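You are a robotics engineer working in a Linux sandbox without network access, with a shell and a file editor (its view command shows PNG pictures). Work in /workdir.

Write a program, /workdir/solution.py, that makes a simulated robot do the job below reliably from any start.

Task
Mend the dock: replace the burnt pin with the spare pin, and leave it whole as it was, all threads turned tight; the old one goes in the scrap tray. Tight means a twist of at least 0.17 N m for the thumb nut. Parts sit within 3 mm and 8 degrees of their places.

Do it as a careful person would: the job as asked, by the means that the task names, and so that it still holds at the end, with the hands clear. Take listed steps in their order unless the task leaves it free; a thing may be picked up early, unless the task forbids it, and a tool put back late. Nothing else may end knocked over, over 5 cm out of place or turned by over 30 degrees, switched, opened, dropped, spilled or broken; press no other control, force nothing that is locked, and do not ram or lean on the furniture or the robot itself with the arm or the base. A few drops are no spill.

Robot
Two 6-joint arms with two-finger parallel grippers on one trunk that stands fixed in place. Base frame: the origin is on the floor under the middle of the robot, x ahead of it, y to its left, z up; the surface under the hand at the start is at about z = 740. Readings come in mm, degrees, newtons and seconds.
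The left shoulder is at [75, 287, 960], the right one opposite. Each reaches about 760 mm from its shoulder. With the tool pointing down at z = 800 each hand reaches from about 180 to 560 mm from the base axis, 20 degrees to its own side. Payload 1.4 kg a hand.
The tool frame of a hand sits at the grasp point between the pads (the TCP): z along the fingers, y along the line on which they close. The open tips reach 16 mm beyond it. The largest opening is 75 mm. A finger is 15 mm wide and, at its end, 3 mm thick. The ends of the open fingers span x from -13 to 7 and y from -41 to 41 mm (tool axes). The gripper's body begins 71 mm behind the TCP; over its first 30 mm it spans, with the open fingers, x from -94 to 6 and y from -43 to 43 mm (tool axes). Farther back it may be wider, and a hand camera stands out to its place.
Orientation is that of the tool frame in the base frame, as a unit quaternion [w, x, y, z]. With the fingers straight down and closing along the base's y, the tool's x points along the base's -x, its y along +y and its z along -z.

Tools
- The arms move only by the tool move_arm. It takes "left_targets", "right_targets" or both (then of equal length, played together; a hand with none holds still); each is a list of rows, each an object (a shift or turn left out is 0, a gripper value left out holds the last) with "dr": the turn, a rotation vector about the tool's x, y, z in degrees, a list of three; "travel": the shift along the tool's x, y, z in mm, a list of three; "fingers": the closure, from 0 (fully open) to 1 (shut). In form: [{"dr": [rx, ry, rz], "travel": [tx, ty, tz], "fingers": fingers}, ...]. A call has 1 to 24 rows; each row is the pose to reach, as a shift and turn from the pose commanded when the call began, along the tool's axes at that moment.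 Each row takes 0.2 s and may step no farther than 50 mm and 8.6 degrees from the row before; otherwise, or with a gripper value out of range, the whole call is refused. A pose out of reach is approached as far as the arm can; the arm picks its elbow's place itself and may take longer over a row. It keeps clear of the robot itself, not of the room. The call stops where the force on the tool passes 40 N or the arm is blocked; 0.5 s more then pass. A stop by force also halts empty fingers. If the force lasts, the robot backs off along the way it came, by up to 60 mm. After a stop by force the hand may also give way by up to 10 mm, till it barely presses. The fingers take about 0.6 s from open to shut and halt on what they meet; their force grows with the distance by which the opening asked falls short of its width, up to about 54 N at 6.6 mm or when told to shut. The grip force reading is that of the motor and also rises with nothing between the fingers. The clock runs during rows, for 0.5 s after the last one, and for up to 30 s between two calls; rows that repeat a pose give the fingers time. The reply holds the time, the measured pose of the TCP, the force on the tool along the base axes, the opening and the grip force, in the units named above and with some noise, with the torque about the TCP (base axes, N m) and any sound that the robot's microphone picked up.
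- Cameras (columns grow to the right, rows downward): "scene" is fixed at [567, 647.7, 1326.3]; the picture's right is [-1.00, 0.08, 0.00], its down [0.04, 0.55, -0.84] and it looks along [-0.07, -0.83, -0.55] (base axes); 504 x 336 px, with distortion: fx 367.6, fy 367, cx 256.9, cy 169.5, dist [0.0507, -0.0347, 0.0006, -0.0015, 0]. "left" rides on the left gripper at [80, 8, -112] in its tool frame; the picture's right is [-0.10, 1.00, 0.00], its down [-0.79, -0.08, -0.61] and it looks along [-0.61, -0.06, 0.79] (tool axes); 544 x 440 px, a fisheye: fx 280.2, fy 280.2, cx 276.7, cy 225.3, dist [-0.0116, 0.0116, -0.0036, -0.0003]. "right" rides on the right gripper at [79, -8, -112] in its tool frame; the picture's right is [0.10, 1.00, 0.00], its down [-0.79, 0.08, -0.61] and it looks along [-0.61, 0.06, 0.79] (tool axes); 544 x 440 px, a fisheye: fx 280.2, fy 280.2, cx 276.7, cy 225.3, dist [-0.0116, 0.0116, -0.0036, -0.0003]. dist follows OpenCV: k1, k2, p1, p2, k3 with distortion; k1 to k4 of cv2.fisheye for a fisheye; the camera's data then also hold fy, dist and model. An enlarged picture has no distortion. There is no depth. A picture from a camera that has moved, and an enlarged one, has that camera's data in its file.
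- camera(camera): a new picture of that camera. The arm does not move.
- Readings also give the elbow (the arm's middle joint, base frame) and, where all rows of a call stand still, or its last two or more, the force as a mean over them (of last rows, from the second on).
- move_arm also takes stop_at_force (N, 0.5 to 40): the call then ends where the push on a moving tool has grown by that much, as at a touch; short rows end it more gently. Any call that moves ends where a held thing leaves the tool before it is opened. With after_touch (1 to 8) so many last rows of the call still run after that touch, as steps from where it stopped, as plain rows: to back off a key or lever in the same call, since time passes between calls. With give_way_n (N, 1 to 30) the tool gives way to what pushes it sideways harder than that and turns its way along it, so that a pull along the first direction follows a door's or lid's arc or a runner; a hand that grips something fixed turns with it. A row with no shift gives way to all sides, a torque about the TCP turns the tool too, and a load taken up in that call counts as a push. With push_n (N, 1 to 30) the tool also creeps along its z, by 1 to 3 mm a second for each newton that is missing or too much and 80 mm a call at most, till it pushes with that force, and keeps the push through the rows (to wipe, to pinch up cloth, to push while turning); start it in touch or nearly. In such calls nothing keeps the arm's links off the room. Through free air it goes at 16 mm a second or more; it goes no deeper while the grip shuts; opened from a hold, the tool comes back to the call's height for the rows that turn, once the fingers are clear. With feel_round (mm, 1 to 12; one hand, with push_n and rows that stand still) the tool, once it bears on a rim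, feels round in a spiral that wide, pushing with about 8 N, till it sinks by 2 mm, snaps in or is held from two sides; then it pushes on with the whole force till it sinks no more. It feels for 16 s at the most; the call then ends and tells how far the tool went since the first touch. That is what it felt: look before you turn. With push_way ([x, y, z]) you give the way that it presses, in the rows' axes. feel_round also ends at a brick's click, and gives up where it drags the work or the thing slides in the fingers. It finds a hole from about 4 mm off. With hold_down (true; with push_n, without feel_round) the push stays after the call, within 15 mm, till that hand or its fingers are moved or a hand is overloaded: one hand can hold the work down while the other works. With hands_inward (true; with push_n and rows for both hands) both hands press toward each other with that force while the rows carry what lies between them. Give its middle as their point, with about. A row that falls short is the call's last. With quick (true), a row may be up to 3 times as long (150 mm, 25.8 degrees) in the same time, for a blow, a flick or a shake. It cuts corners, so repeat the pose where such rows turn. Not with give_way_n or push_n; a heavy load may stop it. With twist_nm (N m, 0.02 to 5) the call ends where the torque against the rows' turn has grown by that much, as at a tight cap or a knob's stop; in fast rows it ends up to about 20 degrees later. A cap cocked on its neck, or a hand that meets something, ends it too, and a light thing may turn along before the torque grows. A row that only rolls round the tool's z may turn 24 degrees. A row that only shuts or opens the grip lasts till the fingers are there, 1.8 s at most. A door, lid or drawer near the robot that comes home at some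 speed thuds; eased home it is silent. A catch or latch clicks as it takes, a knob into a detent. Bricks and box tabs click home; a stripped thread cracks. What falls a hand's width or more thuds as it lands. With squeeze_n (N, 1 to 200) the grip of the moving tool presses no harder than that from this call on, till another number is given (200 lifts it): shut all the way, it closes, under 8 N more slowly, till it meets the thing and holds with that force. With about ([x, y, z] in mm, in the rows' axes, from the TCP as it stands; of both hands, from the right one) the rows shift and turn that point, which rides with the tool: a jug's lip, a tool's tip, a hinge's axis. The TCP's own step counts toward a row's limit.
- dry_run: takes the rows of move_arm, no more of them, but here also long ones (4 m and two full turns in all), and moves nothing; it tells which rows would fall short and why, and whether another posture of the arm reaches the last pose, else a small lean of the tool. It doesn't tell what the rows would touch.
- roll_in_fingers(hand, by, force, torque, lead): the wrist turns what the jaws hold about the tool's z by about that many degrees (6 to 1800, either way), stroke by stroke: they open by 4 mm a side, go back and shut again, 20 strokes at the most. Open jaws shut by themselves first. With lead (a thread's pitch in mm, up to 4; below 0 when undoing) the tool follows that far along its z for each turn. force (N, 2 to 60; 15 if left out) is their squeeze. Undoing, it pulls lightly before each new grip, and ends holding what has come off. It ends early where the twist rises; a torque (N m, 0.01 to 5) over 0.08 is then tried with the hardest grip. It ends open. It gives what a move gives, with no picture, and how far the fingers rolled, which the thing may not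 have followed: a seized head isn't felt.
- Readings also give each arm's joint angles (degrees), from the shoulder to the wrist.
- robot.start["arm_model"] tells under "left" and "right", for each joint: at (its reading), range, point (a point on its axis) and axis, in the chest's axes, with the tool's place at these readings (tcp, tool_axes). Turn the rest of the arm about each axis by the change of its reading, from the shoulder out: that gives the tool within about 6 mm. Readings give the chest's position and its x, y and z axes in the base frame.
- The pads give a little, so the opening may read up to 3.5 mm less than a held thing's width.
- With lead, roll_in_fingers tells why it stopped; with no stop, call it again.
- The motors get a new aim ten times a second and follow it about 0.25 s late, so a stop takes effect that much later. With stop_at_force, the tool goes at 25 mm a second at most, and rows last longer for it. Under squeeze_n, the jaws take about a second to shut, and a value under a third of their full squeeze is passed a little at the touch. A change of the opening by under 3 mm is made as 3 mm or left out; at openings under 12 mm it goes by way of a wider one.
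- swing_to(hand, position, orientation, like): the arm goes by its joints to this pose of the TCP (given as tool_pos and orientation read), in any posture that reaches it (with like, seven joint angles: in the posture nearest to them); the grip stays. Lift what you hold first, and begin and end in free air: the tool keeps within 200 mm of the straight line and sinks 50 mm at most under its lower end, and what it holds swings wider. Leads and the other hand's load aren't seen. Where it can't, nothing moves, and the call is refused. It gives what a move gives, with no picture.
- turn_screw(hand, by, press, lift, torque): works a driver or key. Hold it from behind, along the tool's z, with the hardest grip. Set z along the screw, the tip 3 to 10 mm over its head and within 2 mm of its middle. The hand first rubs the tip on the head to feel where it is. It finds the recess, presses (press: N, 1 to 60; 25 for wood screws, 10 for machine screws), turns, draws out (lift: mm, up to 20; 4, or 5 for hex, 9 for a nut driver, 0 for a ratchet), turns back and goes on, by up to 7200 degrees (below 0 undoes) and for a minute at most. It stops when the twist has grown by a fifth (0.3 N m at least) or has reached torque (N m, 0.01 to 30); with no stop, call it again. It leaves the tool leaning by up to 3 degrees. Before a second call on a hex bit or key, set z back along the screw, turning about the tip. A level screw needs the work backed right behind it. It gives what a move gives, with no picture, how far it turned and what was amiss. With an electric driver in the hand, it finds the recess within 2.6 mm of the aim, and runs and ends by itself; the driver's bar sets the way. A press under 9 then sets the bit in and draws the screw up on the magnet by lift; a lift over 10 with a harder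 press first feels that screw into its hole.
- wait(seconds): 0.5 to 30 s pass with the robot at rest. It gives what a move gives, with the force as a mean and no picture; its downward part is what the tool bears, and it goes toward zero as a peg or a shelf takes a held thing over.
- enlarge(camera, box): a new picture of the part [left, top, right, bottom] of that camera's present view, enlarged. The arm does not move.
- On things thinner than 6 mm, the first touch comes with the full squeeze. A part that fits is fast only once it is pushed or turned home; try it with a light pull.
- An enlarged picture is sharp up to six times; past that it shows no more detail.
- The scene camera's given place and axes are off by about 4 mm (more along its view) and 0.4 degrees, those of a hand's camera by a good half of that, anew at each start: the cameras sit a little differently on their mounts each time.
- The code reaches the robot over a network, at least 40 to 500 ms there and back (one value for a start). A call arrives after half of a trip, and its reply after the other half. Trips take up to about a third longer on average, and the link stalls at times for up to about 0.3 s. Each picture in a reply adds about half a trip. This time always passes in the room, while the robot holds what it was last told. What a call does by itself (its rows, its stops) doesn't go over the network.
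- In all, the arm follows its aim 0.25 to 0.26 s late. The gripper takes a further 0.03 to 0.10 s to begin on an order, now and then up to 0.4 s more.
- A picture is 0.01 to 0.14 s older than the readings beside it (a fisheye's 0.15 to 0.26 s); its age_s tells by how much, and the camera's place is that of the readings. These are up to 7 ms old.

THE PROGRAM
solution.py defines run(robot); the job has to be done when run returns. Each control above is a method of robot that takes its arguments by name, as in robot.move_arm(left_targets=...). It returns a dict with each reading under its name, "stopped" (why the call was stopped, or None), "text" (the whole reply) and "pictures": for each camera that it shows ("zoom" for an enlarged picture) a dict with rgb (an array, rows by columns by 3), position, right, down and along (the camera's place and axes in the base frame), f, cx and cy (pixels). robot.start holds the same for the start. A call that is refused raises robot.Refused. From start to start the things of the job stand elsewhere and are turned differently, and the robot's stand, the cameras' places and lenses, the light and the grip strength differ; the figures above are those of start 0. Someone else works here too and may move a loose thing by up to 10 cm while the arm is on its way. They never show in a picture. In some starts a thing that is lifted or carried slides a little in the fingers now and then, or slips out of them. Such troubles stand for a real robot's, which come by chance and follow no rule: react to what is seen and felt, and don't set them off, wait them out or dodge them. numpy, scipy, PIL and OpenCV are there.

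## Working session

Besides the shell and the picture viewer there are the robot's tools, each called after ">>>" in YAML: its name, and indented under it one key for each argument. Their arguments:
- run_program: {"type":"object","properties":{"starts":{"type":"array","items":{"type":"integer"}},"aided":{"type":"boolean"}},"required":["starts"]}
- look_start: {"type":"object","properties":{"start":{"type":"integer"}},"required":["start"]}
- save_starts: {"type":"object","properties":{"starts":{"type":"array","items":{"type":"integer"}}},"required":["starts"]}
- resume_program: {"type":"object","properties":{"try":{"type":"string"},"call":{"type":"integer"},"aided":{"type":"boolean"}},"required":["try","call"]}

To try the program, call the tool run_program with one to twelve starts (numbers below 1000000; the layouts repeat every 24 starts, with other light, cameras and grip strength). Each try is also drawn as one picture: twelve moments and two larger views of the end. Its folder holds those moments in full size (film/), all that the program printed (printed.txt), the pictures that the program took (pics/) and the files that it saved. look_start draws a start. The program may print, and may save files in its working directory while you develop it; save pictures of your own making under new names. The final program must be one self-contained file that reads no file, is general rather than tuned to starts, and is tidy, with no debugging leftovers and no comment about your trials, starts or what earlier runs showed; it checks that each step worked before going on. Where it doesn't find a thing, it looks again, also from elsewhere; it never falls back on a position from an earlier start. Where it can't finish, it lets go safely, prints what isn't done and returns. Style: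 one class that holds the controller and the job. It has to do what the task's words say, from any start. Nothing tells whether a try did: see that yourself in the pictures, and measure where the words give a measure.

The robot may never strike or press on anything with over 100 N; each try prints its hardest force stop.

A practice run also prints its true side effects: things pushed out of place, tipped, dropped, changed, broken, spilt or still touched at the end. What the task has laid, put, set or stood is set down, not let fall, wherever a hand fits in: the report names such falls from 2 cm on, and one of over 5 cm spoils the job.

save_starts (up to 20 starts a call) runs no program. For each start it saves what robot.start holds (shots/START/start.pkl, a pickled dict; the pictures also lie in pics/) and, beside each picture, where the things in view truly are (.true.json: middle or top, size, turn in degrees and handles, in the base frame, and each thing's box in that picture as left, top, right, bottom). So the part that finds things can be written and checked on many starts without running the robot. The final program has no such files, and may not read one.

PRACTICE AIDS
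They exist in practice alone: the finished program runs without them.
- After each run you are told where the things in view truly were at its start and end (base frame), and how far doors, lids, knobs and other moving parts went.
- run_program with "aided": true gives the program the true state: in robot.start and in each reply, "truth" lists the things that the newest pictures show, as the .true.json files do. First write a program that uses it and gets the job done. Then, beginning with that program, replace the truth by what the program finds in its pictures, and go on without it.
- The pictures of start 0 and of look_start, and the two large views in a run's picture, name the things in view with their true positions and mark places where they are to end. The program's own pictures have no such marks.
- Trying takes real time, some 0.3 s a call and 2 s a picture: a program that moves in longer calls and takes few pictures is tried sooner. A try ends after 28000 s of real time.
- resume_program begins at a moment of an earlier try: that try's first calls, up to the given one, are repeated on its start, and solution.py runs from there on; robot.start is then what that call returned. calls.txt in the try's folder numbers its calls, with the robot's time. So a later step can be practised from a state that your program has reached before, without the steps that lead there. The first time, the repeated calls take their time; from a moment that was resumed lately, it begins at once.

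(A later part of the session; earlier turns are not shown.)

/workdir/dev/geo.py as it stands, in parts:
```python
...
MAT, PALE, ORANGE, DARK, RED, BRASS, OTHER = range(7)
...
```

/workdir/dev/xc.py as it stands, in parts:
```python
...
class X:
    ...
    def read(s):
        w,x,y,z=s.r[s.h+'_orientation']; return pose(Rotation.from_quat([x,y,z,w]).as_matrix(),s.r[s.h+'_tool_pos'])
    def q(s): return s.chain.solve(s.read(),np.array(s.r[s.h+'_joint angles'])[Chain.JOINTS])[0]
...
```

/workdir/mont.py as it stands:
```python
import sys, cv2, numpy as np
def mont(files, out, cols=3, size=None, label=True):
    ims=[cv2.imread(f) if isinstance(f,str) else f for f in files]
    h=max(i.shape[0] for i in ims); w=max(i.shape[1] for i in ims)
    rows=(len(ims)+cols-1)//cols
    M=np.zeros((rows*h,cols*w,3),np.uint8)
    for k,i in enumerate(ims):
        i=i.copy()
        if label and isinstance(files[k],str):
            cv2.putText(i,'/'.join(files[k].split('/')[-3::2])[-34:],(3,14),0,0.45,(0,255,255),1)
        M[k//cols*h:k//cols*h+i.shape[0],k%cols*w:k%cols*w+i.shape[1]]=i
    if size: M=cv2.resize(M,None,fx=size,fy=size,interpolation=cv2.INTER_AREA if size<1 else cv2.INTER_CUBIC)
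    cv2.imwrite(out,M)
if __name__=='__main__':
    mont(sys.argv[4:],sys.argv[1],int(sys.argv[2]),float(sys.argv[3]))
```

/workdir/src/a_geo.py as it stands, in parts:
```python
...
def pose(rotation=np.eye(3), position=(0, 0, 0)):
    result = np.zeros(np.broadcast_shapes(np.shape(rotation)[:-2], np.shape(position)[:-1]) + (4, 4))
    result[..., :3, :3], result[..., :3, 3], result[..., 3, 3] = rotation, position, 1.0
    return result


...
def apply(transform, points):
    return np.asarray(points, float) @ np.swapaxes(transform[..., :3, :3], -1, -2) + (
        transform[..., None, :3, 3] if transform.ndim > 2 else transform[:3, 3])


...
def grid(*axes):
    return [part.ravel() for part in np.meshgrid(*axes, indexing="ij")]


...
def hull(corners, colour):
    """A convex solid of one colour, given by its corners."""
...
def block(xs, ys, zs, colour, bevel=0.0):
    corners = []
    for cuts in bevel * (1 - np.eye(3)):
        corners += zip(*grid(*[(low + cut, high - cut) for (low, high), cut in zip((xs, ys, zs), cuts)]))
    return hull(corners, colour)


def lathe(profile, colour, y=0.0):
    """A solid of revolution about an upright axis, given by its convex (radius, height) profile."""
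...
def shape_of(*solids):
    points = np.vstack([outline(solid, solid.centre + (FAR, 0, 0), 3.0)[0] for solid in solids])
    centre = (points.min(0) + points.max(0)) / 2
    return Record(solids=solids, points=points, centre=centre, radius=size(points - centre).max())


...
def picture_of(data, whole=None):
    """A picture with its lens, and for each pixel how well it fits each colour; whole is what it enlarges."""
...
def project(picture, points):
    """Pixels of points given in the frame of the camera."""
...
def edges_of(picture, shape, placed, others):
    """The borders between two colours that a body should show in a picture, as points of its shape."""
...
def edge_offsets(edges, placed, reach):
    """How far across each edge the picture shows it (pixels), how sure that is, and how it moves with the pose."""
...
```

View /workdir/start0/pics/000_scene.png

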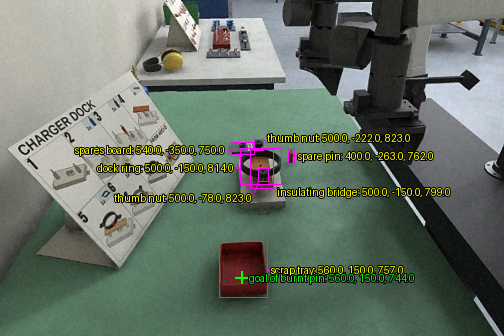

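View /workdir/start0/pics/000_right.png

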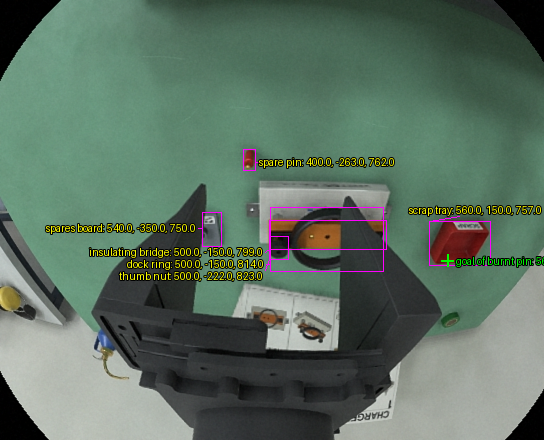

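```bash
cd /workdir; cut -c1-210 runs/009_start0/printed.txt | head -60; head -20 runs/009_start0/calls.txt | cut -c1-200; python3 - <<'E'
import json,glob
for n in range(12):
    t={}
    for f in glob.glob(f'shots/{n}/pics/*.true.json'):
        for x in json.load(open(f))['things']: t[x['name']]=x.get('centre') or x.get('top')
    print(n,t.get('insulating bridge'),t.get('spare pin'),t.get('scrap tray'),t.get('spares board'),set(t)-{'insulating bridge','spare pin','scrap tray','spares board','dock ring','thumb nut','dock scrap'})
E
```

```text
 look a 0.95 302 moved [-0.53  0.97 -0.11] [ 0.04 -0.11  0.01] state [  0.5  -0.4  -0.1  -3.5  -0.    4.8 -16.1  -6.4  -1.2]
 look b 0.86 271 moved [ 7.22 -0.71  5.9 ] [ 0.38 -1.14 -0.54] state [ -0.4  -1.3   0.5  -3.7   0.    4.2 -15.    0.2  -2.9]
 look s 0.84 191 moved [-5.47 -1.6  -5.37] [-0.26  0.6   0.4 ] state [ -0.4  -0.7   0.3  -3.9   0.    3.8 -17.6  -0.   -1. ]
at t 114.8 26 [  0.03  74.21 101.24] [ -6.7  -9.5 -67.8] F [-2.2, -0.8, -0.4] [-0.01, -0.06, 0.02] w 36.5 0.1  
stroke 0.5 t 120.0 34 [ -1.08  76.09 101.59] [ -6.3 -10.  -67.8] F [0.6, 0.5, -0.5] [0.02, 0.0, 0.05] w 36.3 0.0  
stroke 1.1 t 125.4 42 [-2.07 75.01 99.93] [ -7.   -9.  -67.6] F [4.4, 1.7, -0.2] [0.0, 0.0, -0.04] w 36.0 0.1  
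 look t 0.81 192 moved [0.08 1.25 0.69] [-0.09  0.08  0.08] state [ -0.4  -0.8   0.4  -3.9   0.    3.9 -17.3  -0.   -0.9]
[([500.0, -78.0, 824.0], -78.0, 0), ([399.0, -198.0, 752.0], 150.0, 0)]
stroke 1.6 t 131.3 52 [ -0.73  75.34 104.33] [ -6.  -10.1 -68. ] F [-3.8, -1.7, -0.3] [0.01, -0.04, -0.03] w 36.0 0.1  
stroke 2.1 t 136.7 60 [  0.28  76.17 105.08] [ -6.9  -9.6 -67.5] F [1.8, 0.1, 0.5] [0.01, 0.03, -0.01] w 36.3 0.1  
stroke 2.6 t 142.1 66 [ -0.81  75.74 106.43] [ -6.   -9.9 -67.8] F [-0.8, -0.3, 0.1] [0.0, 0.0, 0.02] w 36.3 0.0  
 look t 0.83 205 moved [-0.92 -0.37 -0.89] [-0.1   0.32  0.04] state [ -0.4  -0.8   0.4  -3.9   0.    3.8 -17.1   0.1  -1. ]
[([500.0, -78.0, 825.0], 125.0, 0), ([399.0, -198.0, 752.0], 150.0, 0)]
stroke 3.2 t 148.0 74 [ -1.88  74.88 105.68] [ -6.7  -9.5 -67.8] F [-1.7, -0.5, -0.4] [0.03, 0.01, 0.01] w 36.0 0.0  
stroke 3.7 t 153.7 80 [ -2.22  74.61 103.63] [ -6.8  -9.8 -67.7] F [-2.7, -2.4, 0.1] [0.04, 0.04, 0.03] w 35.9 0.1  
stroke 4.2 t 159.4 86 [ -2.17  73.46 102.67] [ -6.5  -9.4 -68. ] F [3.2, 1.4, -0.3] [0.0, -0.03, -0.07] w 36.2 0.1  
 look t 0.83 206 moved [0.49 0.19 0.25] [-0.08 -0.02 -0.04] state [ -0.4  -0.8   0.4  -3.9   0.    3.9 -17.    0.1  -1.2]
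[([500.0, -78.0, 827.0], -30.0, 0), ([399.0, -198.0, 752.0], 150.0, 0)]
stroke 4.8 t 165.2 94 [ -0.54  75.62 106.86] [ -6.3  -9.9 -67.7] F [2.0, 0.9, -0.3] [0.02, 0.03, 0.0] w 36.1 0.1  
stroke 5.3 t 170.7 101 [ -1.33  74.38 104.12] [ -6.8  -9.5 -67.8] F [-2.9, -1.0, 0.0] [-0.02, 0.01, -0.02] w 36.0 0.0  
stroke 5.8 t 176.1 106 [  1.17  76.83 109.63] [ -6.   -9.9 -67.7] F [2.0, 0.0, -0.7] [0.02, 0.0, 0.01] w 36.2 0.0  
 look t 0.84 219 moved [-1.01  0.15 -1.09] [0.07 0.19 0.06] state [ -0.4  -0.8   0.3  -3.8   0.    3.8 -17.    0.   -1.5]
[([500.0, -78.0, 828.0], 175.0, 0), ([399.0, -198.0, 752.0], 150.0, 0)]
stroke 6.3 t 181.9 114 [ -1.77  74.56 105.36] [ -6.4  -9.4 -67.9] F [-0.9, -0.1, -0.4] [0.01, 0.02, 0.02] w 36.4 0.0  
grip t 188.2 121 [ -1.75  69.95 108.2 ] [  3.  -10.9  26.9] F [-2.5, -0.8, -1.2] [0.03, -0.02, -0.03] w 23.9 26.7  
lift t 190.2 123 [ -3.72  70.92 133.67] [  2.7 -10.2  27.2] F [3.7, 2.1, -0.1] [-0.03, -0.03, -0.02] w 23.9 26.4  
 look off 0.65 412 moved [-3.49 -3.02 -4.2 ] [-0.12  0.85 -0.19] state [ -0.2  -0.7   0.1  -3.4  -0.    4.1 -16.6  -1.7  -2.9]
[([497.0, -80.0, 854.0], 6.0, 1), ([399.0, -198.0, 752.0], 150.0, 0)]
 look carry 0.00 0 moved [-0. -0. -0.] [ 0.  0. -0.] state [ -0.2  -0.7   0.1  -3.4  -0.    4.1 -16.6  -1.7  -2.9]
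down t 196.8 138 [-105.54   18.82   30.24] [  1.  -10.6  10. ] F [-1.9, -1.2, 1.7] [-0.05, -0.11, -0.06] w 23.9 26.4  
 look parked 0.95 115 moved [ 0.03 -0.09  0.3 ] [-0.1  -0.    0.21] state [ -0.2  -0.7   0.1  -3.4  -0.    4.  -16.6  -1.7  -2.6]
[([400.0, -130.0, 752.0], -11.0, 0), ([399.0, -198.0, 752.0], 150.0, 0)]
 look nonuts 0.80 486 moved [-0.37  2.19 -0.06] [-0.11  0.11 -0.2 ] state [ -0.2  -0.7   0.1  -3.4   0.    4.1 -16.4  -1.4  -2.6]
 look ring0 0.92 314 moved [ 0.35 -1.72 -1.12] [-0.1  -0.16 -0.2 ] state [ -0.2  -0.7   0.1  -3.4   0.    4.1 -16.4  -1.6  -2.8]
 look ring1 0.90 339 moved [-0.77  0.17 -0.73] [-0.11  0.16  0.06] state [ -0.2  -0.6   0.2  -3.4   0.    4.1 -16.4  -1.7  -2.4]
at t 213.5 165 [-33.99  35.78  84.76] [  3.8 -10.5  39.6] F [2.5, 0.5, 0.2] [-0.04, 0.02, -0.01] w 21.9 0.0  
grip t 214.7 166 [-35.09  34.99  84.54] [  3.7 -10.5  39.6] F [0.5, 0.4, -0.4] [0.02, 0.04, -0.02] w 7.6 53.7  
lift t 216.1 168 [-35.22  34.87  90.66] [  3.8 -10.4  39.6] F [-0.1, 1.1, -0.7] [0.02, 0.0, 0.02] w 7.5 53.9  
lift t 217.5 171 [-35.53  34.79 100.27] [  3.9 -10.4  39.6] F [-0.1, -0.3, -0.8] [0.03, -0.01, -0.02] w 7.5 54.2  
lift t 219.0 173 [-35.05  34.6  111.51] [  3.8 -10.6  39.6] F [1.8, 1.7, -1.3] [0.0, 0.06, -0.02] w 7.5 54.1  
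lift t 220.4 175 [-35.17  34.4  120.74] [  3.8 -10.3  39.6] F [-0.2, 0.7, -1.1] [0.0, 0.0, -0.01] w 7.5 53.8  
 look ringup 0.73 227 moved [-0.61  0.26  0.42] [ 0.12 -0.1   0.14] state [ -0.2  -0.7   0.1  -3.4   0.    4.1 -16.4  -1.7  -2.6]
[([500.0, -151.0, 850.0], -90.0, 0)]
down t 224.7 184 [-167.92  115.24  117.54] [  4.4 -10.6  39.7] F [0.0, -0.1, -1.0] [0.03, 0.03, 0.02] w 7.5 54.0  
 look ringparked 0.91 127 moved [ 0.2  -1.56 -0.94] [-0.34  0.33 -0.11] state [ -0.   -0.8   0.2  -3.3   0.    4.3 -15.2  -2.5  -3.5]
[([369.0, -73.0, 750.0], -91.0, 0)]
 look br0 0.99 216 moved [-0.97  0.59  0.57] [ 0.18 -0.5   0.12] state [ -0.1  -0.9   0.3  -3.3   0.    4.2 -15.5  -2.4  -3.7]
 look br1 1.00 208 moved [-0.42 -0.16 -0.27] [ 0.03 -0.19  0.1 ] state [ -0.1  -0.8   0.3  -3.4   0.    4.2 -15.7  -2.4  -3.5]
at t 233.4 197 [  0.13 -11.61  70.8 ] [ 3.9 -3.9 90. ] F [-0.4, 0.1, 0.0] [-0.02, -0.03, 0.02] w 66.1 0.1  
grip t 235.5 200 [  0.03 -11.61  70.8 ] [ 3.9 -3.9 90.1] F [-1.3, -0.7, 0.9] [0.05, 0.03, -0.03] w 47.6 53.6  
lift t 237.0 202 [ -0.66 -12.24  72.9 ] [ 4.2 -3.3 90.1] F [-0.5, -0.5, -0.9] [0.0, -0.02, 0.0] w 47.6 53.8  
lift t 238.4 204 [ -0.98 -12.07  79.73] [ 4.4 -2.9 90.1] F [-0.2, 0.2, -1.3] [-0.01, -0.02, 0.01] w 47.6 53.4  
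lift t 239.8 206 [ -1.1  -12.    88.02] [ 4.4 -2.9 90.1] F [0.7, -0.2, -1.7] [0.02, -0.02, 0.01] w 47.6 53.8  
lift t 241.2 208 [ -1.14 -12.47  98.91] [ 4.4 -2.9 90.1] F [-0.3, 0.0, -1.3] [-0.02, -0.08, -0.02] w 47.6 53.5  
lift t 242.7 210 [ -2.49 -13.22 109.43] [ 4.5 -2.6 90.1] F [0.2, 0.4, -2.4] [-0.04, -0.02, -0.02] w 47.6 53.6  
 look bridgeup 0.77 71 moved [-0.32 -0.01 -0.23] [-0.01  0.07  0.02] state [ -0.1  -0.8   0.3  -3.3   0.    4.2 -15.7  -2.4  -3.6]
[([498.0, -152.0, 837.0], -90.0, 1)]
down t 248.8 221 [-200.55 -112.89   13.85] [ 3.9 -3.8 89.9] F [-0.2, -0.6, 0.1] [-0.02, 0.04, 0.01] w 47.6 53.8  
 look bridgeparked 0.71 45 moved [1.6  0.39 1.96] [ 0.21 -0.44 -0.06] state [ -0.1  -0.6   0.   -3.4   0.    4.2 -16.3  -2.8  -2.5]
[([301.0, -251.0, 745.0], -90.0, 0)]
1 2.4 s move_arm
2 2.5 s camera
3 6.8 s move_arm
4 6.9 s camera
5 8.8 s move_arm
6 9.6 s move_arm
7 10.4 s move_arm
8 11.2 s move_arm
9 12.0 s move_arm
10 12.8 s move_arm
11 12.9 s camera
12 14.0 s move_arm
13 14.8 s move_arm
14 20.4 s move_arm
15 25.8 s move_arm
16 26.0 s camera
17 31.6 s move_arm
18 37.0 s move_arm
19 42.5 s move_arm
20 42.5 s camera
0 [500.0, -150.0, 799.0] [400.0, -263.0, 762.0] [560.0, 150.0, 757.0] [540.0, -350.0, 750.0] set()
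1 [500.0, -100.0, 799.0] [610.0, -138.0, 762.0] [560.0, 200.0, 757.0] [540.0, -300.0, 750.0] set()
2 [500.0, -150.0, 799.0] [476.0, -332.0, 762.0] [560.0, 150.0, 757.0] [540.0, -350.0, 750.0] set()
3 [500.0, -150.0, 799.0] [627.0, -136.0, 762.0] [560.0, 150.0, 757.0] [540.0, -350.0, 750.0] set()
4 [500.0, -100.0, 799.0] [572.0, -157.0, 762.0] [560.0, 200.0, 757.0] [540.0, -300.0, 750.0] set()
5 [500.0, -150.0, 799.0] [392.0, -189.0, 762.0] [560.0, 150.0, 757.0] [540.0, -350.0, 750.0] set()
6 [500.0, -200.0, 799.0] [362.0, -212.0, 762.0] [560.0, 100.0, 757.0] [540.0, -400.0, 750.0] set()
7 [500.0, -250.0, 799.0] [601.0, -380.0, 770.0] [560.0, 50.0, 757.0] [572.0, -407.0, 750.0] set()
8 [500.0, -50.0, 799.0] [414.0, -224.0, 762.0] [560.0, 250.0, 757.0] [540.0, -250.0, 750.0] set()
9 [550.0, -250.0, 799.0] [458.0, -272.0, 762.0] [610.0, 50.0, 757.0] [590.0, -450.0, 750.0] set()
10 [500.0, -200.0, 799.0] [576.0, -341.0, 762.0] [560.0, 100.0, 757.0] [540.0, -400.0, 750.0] set()
11 [500.0, -150.0, 799.0] [351.0, -240.0, 762.0] [560.0, 150.0, 757.0] [540.0, -350.0, 750.0] set()
```

```bash
cd /workdir; cut -c1-220 runs/011_start0/printed.txt | head -70; cat dev/e8.py | head -50
```

```text
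far            268.9 read-cmd [-1.2  0.2 -5.1] [0.05 0.81 0.92] dq [-0.06  0.7  -0.07  0.14 -0.57 -0.84] F [0.6, -0.5, -1.4]
   +0.5        269.9 read-cmd [-1.5  0.9 -5.2] [-0.03  0.68  0.79] dq [ 0.08  0.59  0.15 -0.07 -0.39 -0.62] F [0.1, -0.6, 0.1]
   +0.5        271.0 read-cmd [-1.5  0.9 -5.1] [0.05 0.81 0.92] dq [ 0.04  0.69 -0.04  0.12 -0.54 -0.75] F [-0.6, 0.0, -0.5]
   +1.0        272.7 read-cmd [-1.4  1.  -5. ] [0.05 0.81 0.92] dq [ 0.05  0.71 -0.11  0.16 -0.54 -0.74] F [0.5, 0.4, 0.1]
   +2.0        275.3 read-cmd [-1.4  1.  -4.9] [0.05 0.81 0.92] dq [ 0.05  0.71 -0.13  0.18 -0.54 -0.74] F [0.1, 0.0, -0.4]
   +4.0        279.9 read-cmd [-1.3  1.1 -4.7] [0.05 0.81 0.92] dq [ 0.06  0.73 -0.21  0.24 -0.54 -0.74] F [0.2, -0.5, 0.3]
down40         282.1 read-cmd [-0.2  2.   2.6] [0.32 0.03 0.82] dq [ 0.11 -0.14 -0.38  0.46 -0.52 -0.58] F [1.7, 1.2, 1.0]
   +0.5        283.2 read-cmd [-0.7  1.5  1.5] [0.31 0.05 0.8 ] dq [ 0.07 -0.18 -0.04  0.19 -0.52 -0.6 ] F [0.1, 0.8, 1.1]
   +0.5        284.3 read-cmd [-0.7  1.5  1.5] [0.31 0.05 0.8 ] dq [ 0.07 -0.18 -0.04  0.19 -0.52 -0.6 ] F [-0.4, 0.0, -0.1]
   +1.0        285.9 read-cmd [-0.8  1.5  1.4] [0.31 0.05 0.8 ] dq [ 0.08 -0.2   0.01  0.16 -0.52 -0.59] F [-0.5, -0.4, 0.9]
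   +2.0        288.5 read-cmd [-0.8  1.5  1.3] [0.31 0.05 0.8 ] dq [ 0.08 -0.19  0.02  0.14 -0.52 -0.59] F [-0.3, 0.1, 0.9]
(0, 0, -5)     289.7 read-cmd [-0.2  1.5  2. ] [0.31 0.05 0.8 ] dq [ 0.05 -0.12 -0.27  0.35 -0.53 -0.62] F [0.5, 0.6, 0.8]
   +1.0        291.3 read-cmd [-0.3  1.5  2.1] [0.31 0.05 0.8 ] dq [ 0.06 -0.15 -0.25  0.36 -0.53 -0.61] F [-0.2, 0.7, -0.2]
(0, 0, -5)     292.5 read-cmd [-0.4  1.8  2.2] [0.16 0.25 0.79] dq [ 0.13  0.05 -0.63  0.78 -0.43 -0.56] F [-0.1, -0.2, -0.2]
   +1.0        294.1 read-cmd [-0.5  1.8  2.2] [0.16 0.25 0.79] dq [ 0.13  0.03 -0.6   0.77 -0.42 -0.56] F [-0.2, 0.6, 0.1]
(1, 0, 0)      295.3 read-cmd [-1.9  1.6  0. ] [0.12 0.48 0.8 ] dq [ 0.15  0.08 -0.2   0.54 -0.45 -0.54] F [-1.0, -0.3, -0.8]
   +1.0        296.9 read-cmd [-1.9  1.6  0. ] [0.16 0.37 0.68] dq [ 0.15 -0.02 -0.01  0.33 -0.41 -0.43] F [-0.8, 0.5, 0.3]
(1, 0, 0)      298.1 read-cmd [-2.1  1.5  0.3] [0.18 0.26 0.68] dq [ 0.15 -0.19  0.22  0.16 -0.4  -0.43] F [-0.6, -1.4, -0.3]
   +1.0        299.7 read-cmd [-2.1  1.5  0.4] [0.18 0.26 0.68] dq [ 0.15 -0.2   0.21  0.18 -0.4  -0.43] F [-0.2, -0.3, -0.7]
(1, 0, 0)      301.0 read-cmd [-2.2  1.8 -0.1] [0.18 0.26 0.68] dq [ 0.19 -0.16  0.28  0.08 -0.39 -0.39] F [1.5, 0.5, -0.8]
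   +1.0        302.6 read-cmd [-2.1  1.8 -0.1] [0.18 0.26 0.68] dq [ 0.19 -0.14  0.24  0.1  -0.39 -0.39] F [-1.3, -0.6, -0.5]
(-1, 0, 0)     303.8 read-cmd [-1.1  1.8 -0.1] [0.18 0.26 0.68] dq [ 0.15  0.07 -0.12  0.25 -0.4  -0.43] F [-0.8, 0.1, 0.6]
   +1.0        305.4 read-cmd [-1.   1.8 -0.1] [0.18 0.26 0.68] dq [ 0.15  0.09 -0.16  0.26 -0.4  -0.43] F [0.4, -0.9, 0.3]
(-1, 0, 0)     306.6 read-cmd [-0.2  2.2 -0.1] [0.16 0.25 0.79] dq [ 0.17  0.29 -0.49  0.4  -0.41 -0.52] F [0.7, 0.1, 0.6]
   +1.0        308.2 read-cmd [-0.2  2.2 -0.1] [0.16 0.25 0.79] dq [ 0.17  0.29 -0.49  0.4  -0.41 -0.52] F [-0.3, -0.2, 0.8]
(-1, 0, 0)     309.4 read-cmd [-0.3  1.5 -1.1] [0.14 0.36 0.8 ] dq [ 0.08  0.39 -0.45  0.37 -0.45 -0.6 ] F [1.3, -0.3, -0.5]
   +1.0        311.0 read-cmd [-0.4  1.7 -1.5] [0.14 0.36 0.8 ] dq [ 0.11  0.42 -0.39  0.29 -0.44 -0.58] F [0.6, 1.0, 0.1]
(-1, 0, 0)     312.2 read-cmd [-0.7  1.9 -2.5] [0.1  0.59 0.8 ] dq [ 0.14  0.64 -0.56  0.46 -0.47 -0.55] F [0.3, -0.1, 1.2]
   +1.0        313.8 read-cmd [-0.7  1.9 -2.5] [0.1  0.59 0.8 ] dq [ 0.14  0.64 -0.56  0.46 -0.47 -0.55] F [0.2, 0.3, -0.3]
(0, 1, 0)      315.1 read-cmd [-0.9  1.4 -2.5] [0.1  0.59 0.8 ] dq [ 0.08  0.57 -0.44  0.4  -0.49 -0.6 ] F [1.4, -0.3, 0.2]
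   +1.0        316.7 read-cmd [-1.   1.4 -2.5] [0.22 0.61 0.82] dq [ 0.04  0.53 -0.38  0.36 -0.61 -0.62] F [1.1, -0.1, -0.6]
(0, 1, 0)      317.8 read-cmd [-1.1  1.  -2.5] [0.22 0.61 0.82] dq [-0.    0.49 -0.29  0.33 -0.62 -0.66] F [0.5, 0.2, -0.3]
   +1.0        319.4 read-cmd [-1.1  1.  -2.6] [0.22 0.61 0.82] dq [-0.    0.49 -0.28  0.31 -0.62 -0.66] F [0.3, 0.0, 1.1]
(0, 1, 0)      320.6 read-cmd [-1.8  0.7 -2.5] [0.22 0.61 0.82] dq [-0.01  0.32 -0.01  0.21 -0.63 -0.67] F [0.4, 0.2, -0.5]
   +1.0        322.3 read-cmd [-1.8  0.7 -2.5] [0.22 0.61 0.82] dq [-0.01  0.32 -0.01  0.21 -0.63 -0.67] F [0.6, 1.0, 1.3]
(0, -1, 0)     323.5 read-cmd [-1.7  1.6 -2.5] [0.22 0.61 0.82] dq [ 0.09  0.4  -0.15  0.27 -0.6  -0.57] F [-0.4, 0.4, 0.3]
   +1.0        325.1 read-cmd [-1.7  1.6 -2.5] [0.22 0.61 0.82] dq [ 0.09  0.4  -0.15  0.27 -0.6  -0.57] F [0.0, -0.3, -0.7]
(0, -1, 0)     326.3 read-cmd [-1.2  2.1 -2.6] [0.23 0.61 0.71] dq [ 0.13  0.54 -0.37  0.34 -0.57 -0.43] F [0.2, -0.7, 1.1]
   +1.0        327.9 read-cmd [-1.2  2.  -2.6] [0.23 0.61 0.71] dq [ 0.12  0.54 -0.36  0.34 -0.57 -0.44] F [1.1, 0.5, 0.2]
(0, -1, 0)     329.1 read-cmd [-0.8  1.8 -2.6] [0.14 0.61 0.56] dq [ 0.12  0.63 -0.52  0.44 -0.44 -0.32] F [1.0, 0.3, 0.1]
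   +1.0        330.7 read-cmd [-1.1  2.6 -2.7] [0.12 0.59 0.69] dq [ 0.23  0.62 -0.47  0.39 -0.42 -0.35] F [1.1, -0.9, -0.1]
(0, 0, 2)      331.9 read-cmd [-2.   3.3 -4.9] [0.2  0.72 0.82] dq [ 0.31  0.73 -0.15  0.05 -0.54 -0.37] F [-1.5, -1.1, -0.3]
   +1.0        333.5 read-cmd [-1.7  2.2 -4.5] [0.12 0.72 0.56] dq [ 0.2   0.71 -0.22  0.16 -0.43 -0.25] F [0.6, 0.1, -0.2]
(0, 0, 2)      334.7 read-cmd [-1.7  1.5 -5.9] [0.1  0.83 0.57] dq [ 0.11  0.87 -0.16  0.06 -0.47 -0.33] F [-0.2, -0.3, -0.1]
   +1.0        336.3 read-cmd [-1.9  1.9 -6.1] [0.1  0.83 0.57] dq [ 0.16  0.87 -0.11  0.01 -0.45 -0.28] F [0.2, 0.2, -1.2]
(0, 0, 2)      337.5 read-cmd [-1.9  1.6 -6.3] [0.1  0.83 0.57] dq [ 0.13  0.86 -0.04 -0.04 -0.46 -0.32] F [0.1, -0.1, -0.7]
   +1.0        339.1 read-cmd [-1.8  1.7 -6.3] [0.1  0.83 0.57] dq [ 0.13  0.88 -0.09 -0.03 -0.46 -0.31] F [-0.4, 0.0, 0.2]
(0, 0, 2)      340.4 read-cmd [-2.3  1.6 -6.7] [0.1  0.83 0.57] dq [ 0.14  0.79  0.16 -0.18 -0.46 -0.3 ] F [-0.5, -0.3, -0.2]
   +1.0        342.0 read-cmd [-2.4  1.9 -6.7] [0.1  0.83 0.57] dq [ 0.18  0.79  0.16 -0.18 -0.45 -0.26] F [0.4, -0.2, -0.9]
(0, 0, -2)     343.2 read-cmd [-2.5  2.3 -4.6] [0.08 0.83 0.68] dq [ 0.24  0.65 -0.11  0.22 -0.45 -0.32] F [0.0, 0.7, 0.4]
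   +1.0        344.8 read-cmd [-2.5  2.3 -4.6] [0.08 0.83 0.68] dq [ 0.24  0.65 -0.11  0.22 -0.45 -0.32] F [-0.1, 0.4, 0.0]
(0, 0, -2)     346.0 read-cmd [-2.   3.2 -2.9] [0.08 0.7  0.81] dq [ 0.34  0.58 -0.38  0.44 -0.42 -0.36] F [0.9, 0.7, 0.2]
   +1.0        347.6 read-cmd [-1.6  2.3 -2.7] [0.1  0.7  0.69] dq [ 0.21  0.59 -0.44  0.49 -0.45 -0.37] F [1.3, 0.8, -0.1]
(0, 0, -2)     348.8 read-cmd [-1.2  2.1 -1. ] [0.27 0.5  0.59] dq [ 0.13  0.32 -0.35  0.43 -0.53 -0.31] F [0.4, 0.0, 0.2]
   +1.0        350.4 read-cmd [-1.3  2.1 -1. ] [0.27 0.5  0.59] dq [ 0.14  0.3  -0.32  0.42 -0.53 -0.31] F [0.3, -0.1, 0.1]
(0, 0, -2)     351.8 read-cmd [-0.6  2.5  0.3] [0.29 0.28 0.7 ] dq [ 0.17  0.18 -0.4   0.4  -0.51 -0.39] F [0.6, 0.1, -0.1]
   +1.0        353.4 read-cmd [-0.6  2.5  0.3] [0.2  0.26 0.57] dq [ 0.21  0.19 -0.42  0.42 -0.36 -0.26] F [-0.8, 0.3, 0.7]
def at(p,hd,lean,g=(-1,0,11)):
    return pose(aim(hd,lean),p)@shift(*-np.array(g,float))
def run(robot):
    x=X(robot,shift(500,-150,740))
    try: job(x,robot)
    finally: x.save()
def job(x,robot):
    x.arm.state[:9]=[-0.1,-0.5,0,-3.4,0,4.2,-16.1,-2.9,-1.5]; x.arm.spread[:9,:9]*=.2; x.on=[]
    x.note(robot.wait(seconds=.5)); x.C=x.read()
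    def send(Ts,**k):
        rows=[{'travel':d[:3].tolist(),'dr':d[3:].tolist()} for d in (twist_of(inv(x.C)@T) for T in Ts)]
        x.note(robot.move_arm(right_targets=rows,**k)); x.C=Ts[-1]
    def err(tag):
        R=x.read(); dq=x.q()-x.chain.solve(x.C,x.q())[0]
        print('%-14s'%tag,x.r['clock'],'read-cmd',R[:3,3]-x.C[:3,3],turn_of(R[:3,:3]@x.C[:3,:3].T),'dq',dq,'F',x.r['right_wrist_force'])
    def to(G,n,tag,waits=(1,),pic=False):
        u=np.arange(1,n+1)/n; send([between(x.C,G,s) for s in u*u*(3-2*u)]); err(tag)
        for w in waits: x.note(robot.wait(seconds=w)); err('   +%.1f'%w)
        if pic: x.snap(tag); x.shots[-1]['cmd']=x.C
    H=pose(aim(20,18),(497,-160,850))
    to(shift(z=40)@H,16,'far',(.5,.5,1,2,4))
    to(H,8,'down40',(.5,.5,1,2),1)
    for d in [(0,0,-5),(0,0,-5),(1,0,0),(1,0,0),(1,0,0),(-1,0,0),(-1,0,0),(-1,0,0),(-1,0,0),(0,1,0),(0,1,0),(0,1,0),(0,-1,0),(0,-1,0),(0,-1,0),(0,0,2),(0,0,2),(0,0,2),(0,0,2),(0,0,-2),(0,0,-2),(0,0,-2),(0,0,-2)]:
        to(shift(*d)@x.C,2,str(d),(1,),1)
```

```bash
cd /workdir; cat > src/c_things.py <<'E'
# ---------------------------------------------------------------- the things, each in a frame at its foot

TABLE = 740.0
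STUD_Y, LIVE_Y = 72.0, -23.0
STUD_TOP, THREAD, PITCH = 82.0, 6.0, 1.0
BASE_TOP, TRAY_FLOOR, BOARD_TOP = 22.0, 4.0, 8.0


def pin(colour, tip, y=0.0, z=0.0):
    return [rod(7, z, z + 32, colour, y, 1.0), rod(3, z + 32, z + 44, tip, y, 1.2)]


def post(y):
    angles, heights = grid(np.radians(np.arange(0, 360, 60)), (22, 54))
    return [hull(np.c_[10 * np.cos(angles), y + 10 * np.sin(angles), heights], PALE), rod(3, 54, STUD_TOP, PALE, y, 1.0)]


def tray_walls():
    sides = [block(xs, (-50, 50), (0, 35), RED) for xs in ((-45, -42), (42, 45))]
    return sides + [block((-40, 40), ys, (0, 35), RED) for ys in ((-55, -52), (52, 55))]


DOCK = shape_of(block((-55, 55), (-100, 100), (0, 21.85), PALE, 1.25), *post(STUD_Y), *post(-STUD_Y),
                *[lathe([(8.25, 22), (10.5, 22), (10.5, 38), (8.25, 38)], PALE, y) for y in (0, LIVE_Y)],
                *pin(OTHER, BRASS, LIVE_Y, BASE_TOP))
BRIDGE = shape_of(block((-24, 24), (-86, 86), (0, 10), ORANGE))
RING = shape_of(lathe([(45.9, 0), (53.95, 0), (53.95, 16.9), (51.9, 19), (48.9, 19), (45.9, 15)], DARK),
                *[block((-12, 12), ys, (0, 6), DARK, 0.5) for ys in ((-84, -50), (50, 84))])
NUT = shape_of(rod(12.47, 14, 25, DARK), rod(7, 0, 14, BRASS))
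SPARE = shape_of(*pin(RED, BRASS))
BURNT = shape_of(rod(7, 0, 22, RED), rod(7, 22, 30, DARK), *pin(RED, DARK)[1:])
TRAY = shape_of(*tray_walls(), block((-43, 43), (-53, 53), (0, TRAY_FLOOR), RED))

E
cat > dev/nv.py <<'E'
import pickle,sys,json,glob,time
for f in ('a_geo','b_arm','c_things'): exec(open(f'/workdir/src/{f}.py').read())
np.set_printoptions(precision=2,suppress=True,linewidth=170)
sys.path.insert(0,'/workdir')
from mont import mont
def looks(path):
    out=[]
    for s in pickle.load(open(path,'rb')):
        if s.get('cam')=='scene': continue
        if 'box' in s: out[-1].append(picture_of(s,out[-1][0]))
        else: out.append([picture_of(s)])
        out[-1][-1].data=s
    return out
def read_pose(r,h):
    w,x,y,z=r[h+'_orientation']; return pose(Rotation.from_quat([x,y,z,w]).as_matrix(),r[h+'_tool_pos'])
def bgr(p,k=1,gain=.8): return cv2.resize(np.clip(255*(p.rgb[...,::-1]/255)**gain,0,255).astype(np.uint8),None,fx=k,fy=k,interpolation=cv2.INTER_CUBIC)
def classes(p):
    pal=np.array([(60,140,60),(220,220,220),(0,140,255),(70,40,40),(0,0,220),(0,230,230)],float)
    w=p.colours**2; return np.clip(np.einsum('chw,ck->hwk',w,pal)/(w.sum(0)+.1)[...,None],0,255).astype(np.uint8)
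def drawfit(p,bodies,others=(),k=1):
    im=bgr(p,k)
    for i,b in enumerate(bodies):
        e=edges_of(p,*b,[*bodies[:i],*bodies[i+1:],*others])
        if not len(e.points): continue
        o,s,_=edge_offsets(e,b[1],3); at=project(p,apply(b[1],e.points))
        for a,oo,ss in zip(at,o,s):
            cv2.circle(im,tuple(np.rint((a+.5)*k-.5).astype(int)),1,(0,255,0) if ss>.3 and abs(oo)<1.3 else (0,255,255) if ss>.3 else (255,0,255),-1)
    return im
E
cat > dev/n1.py <<'E'
from nv import *
L=looks('/workdir/runs/009_start0/shots.pkl')
print([(i,l[0].data['tag'],len(l),l[-1].rgb.shape) for i,l in enumerate(L)])
ims=[]
for l in L[-3:-1]:
    ims+=[bgr(p) for p in l[1:]]+[classes(p) for p in l[1:]]
mont(ims,'/workdir/pics/a.png',4,.6)
E
cd dev; python3 n1.py
```

```text
[(0, 'a', 1, (440, 544, 3)), (1, 'b', 1, (440, 544, 3)), (2, 's', 1, (440, 544, 3)), (3, 't', 1, (440, 544, 3)), (4, 't', 1, (440, 544, 3)), (5, 't', 1, (440, 544, 3)), (6, 't', 1, (440, 544, 3)), (7, 'off', 2, (544, 544, 3)), (8, 'carry', 2, (544, 544, 3)), (9, 'parked', 2, (544, 544, 3)), (10, 'nonuts', 2, (544, 544, 3)), (11, 'ring0', 1, (440, 544, 3)), (12, 'ring1', 1, (440, 544, 3)), (13, 'ringup', 2, (544, 544, 3)), (14, 'ringparked', 1, (440, 544, 3)), (15, 'br0', 1, (440, 544, 3)), (16, 'br1', 1, (440, 544, 3)), (17, 'bridgeup', 1, (440, 544, 3)), (18, 'bridgeparked', 1, (440, 544, 3)), (19, 'bare', 3, (544, 544, 3)), (20, 'bare', 3, (544, 544, 3)), (21, 'bare', 3, (544, 544, 3))]
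```

View /workdir/pics/a.png

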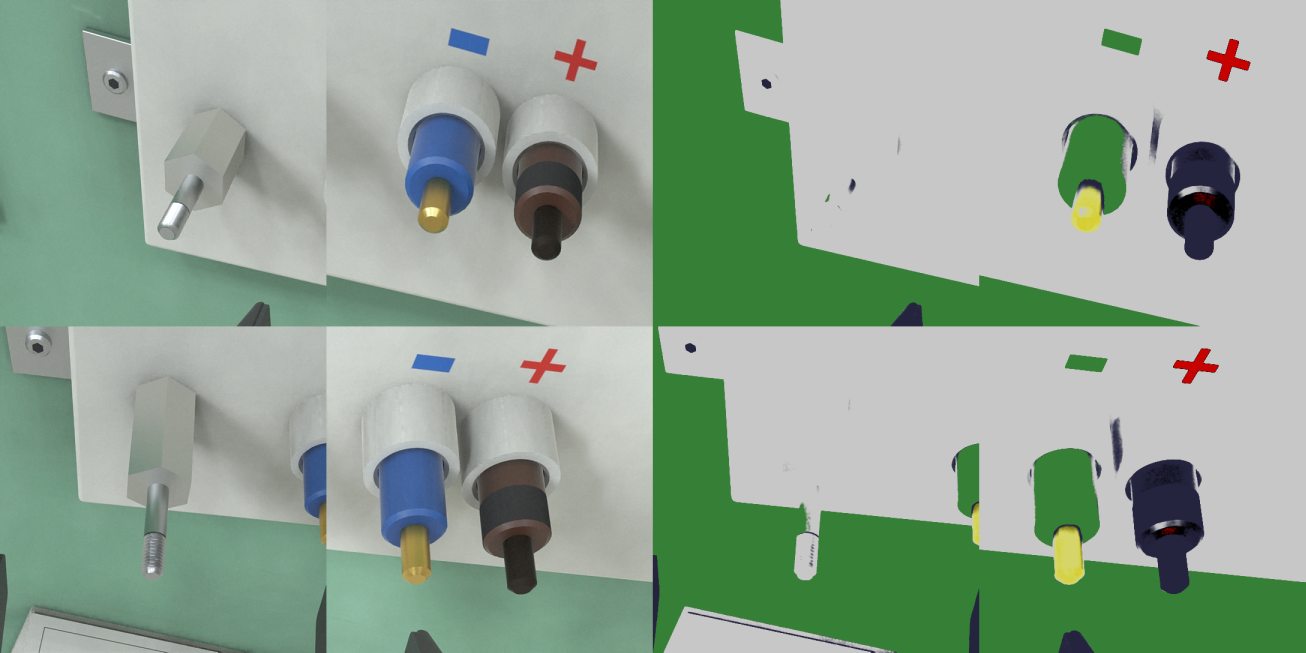

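```bash
cd /workdir/dev; cat > n2.py <<'E'
from nv import *
L=looks('/workdir/runs/009_start0/shots.pkl')
def val(p,u,v):
    s=p.rgb[v-2:v+3,u-2:u+3].mean((0,1)); l=np.log(s+8); return s.round(), np.array([l[0]-l[1]-p.tint[0],l[1]-l[2]-p.tint[1],s.mean()/p.tint[2]])
p=L[-2][2]; print(p.tint)
for n,(u,v) in dict(brown=(355,245),brown2=(350,350),brown3=(330,350),black=(355,300),tip=(325,410),blue=(145,280),blue2=(110,300),brass=(150,390),pale=(150,150)).items(): print(n,*val(p,u,v))
p=L[-3][2]; print(p.tint)
for n,(u,v) in dict(brown=(375,255),brown2=(370,335),brown3=(335,345),blue=(200,230),blue2=(160,290),brass=(180,330)).items(): print(n,*val(p,u,v))
L=looks('/workdir/runs/012_start0/shots.pkl')
print([(i,l[0].data['tag'],len(l)) for i,l in enumerate(L)])
ims=[]
for p in (L[0][1],L[-1][1],L[-2][-1],L[2][2]): ims+=[bgr(p),classes(p)]
mont(ims,'/workdir/pics/a.png',4,.55)
E
python3 n2.py
```

```text
(np.float32(-0.033412635), np.float32(0.03742586), np.float32(102.43594))
brown [73. 67. 62.] [0.11 0.03 0.66]
brown2 [62. 51. 44.] [0.21 0.08 0.51]
brown3 [22. 19. 15.] [0.14 0.11 0.18]
black [36. 38. 37.] [-0.   -0.02  0.36]
tip [29. 28. 22.] [0.08 0.12 0.26]
blue [ 48.  80. 141.] [-0.42 -0.56  0.88]
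blue2 [ 47.  78. 138.] [-0.41 -0.56  0.86]
brass [129. 117.  50.] [0.13 0.72 0.96]
pale [184. 189. 184.] [ 0.01 -0.01  1.81]
(np.float32(-0.03309077), np.float32(0.03965269), np.float32(101.36051))
brown [62. 48. 42.] [0.26 0.07 0.5 ]
brown2 [50. 33. 25.] [0.39 0.16 0.36]
brown3 [57. 42. 36.] [0.3  0.09 0.45]
blue [ 49.  77. 136.] [-0.38 -0.56  0.86]
blue2 [ 40.  70. 131.] [-0.46 -0.62  0.79]
brass [131. 110.  56.] [0.2  0.56 0.98]
[(0, 'tray', 2), (1, 'tray2', 2), (2, 'bridge', 4), (3, 'ring', 4), (4, 'spare', 3)]
```

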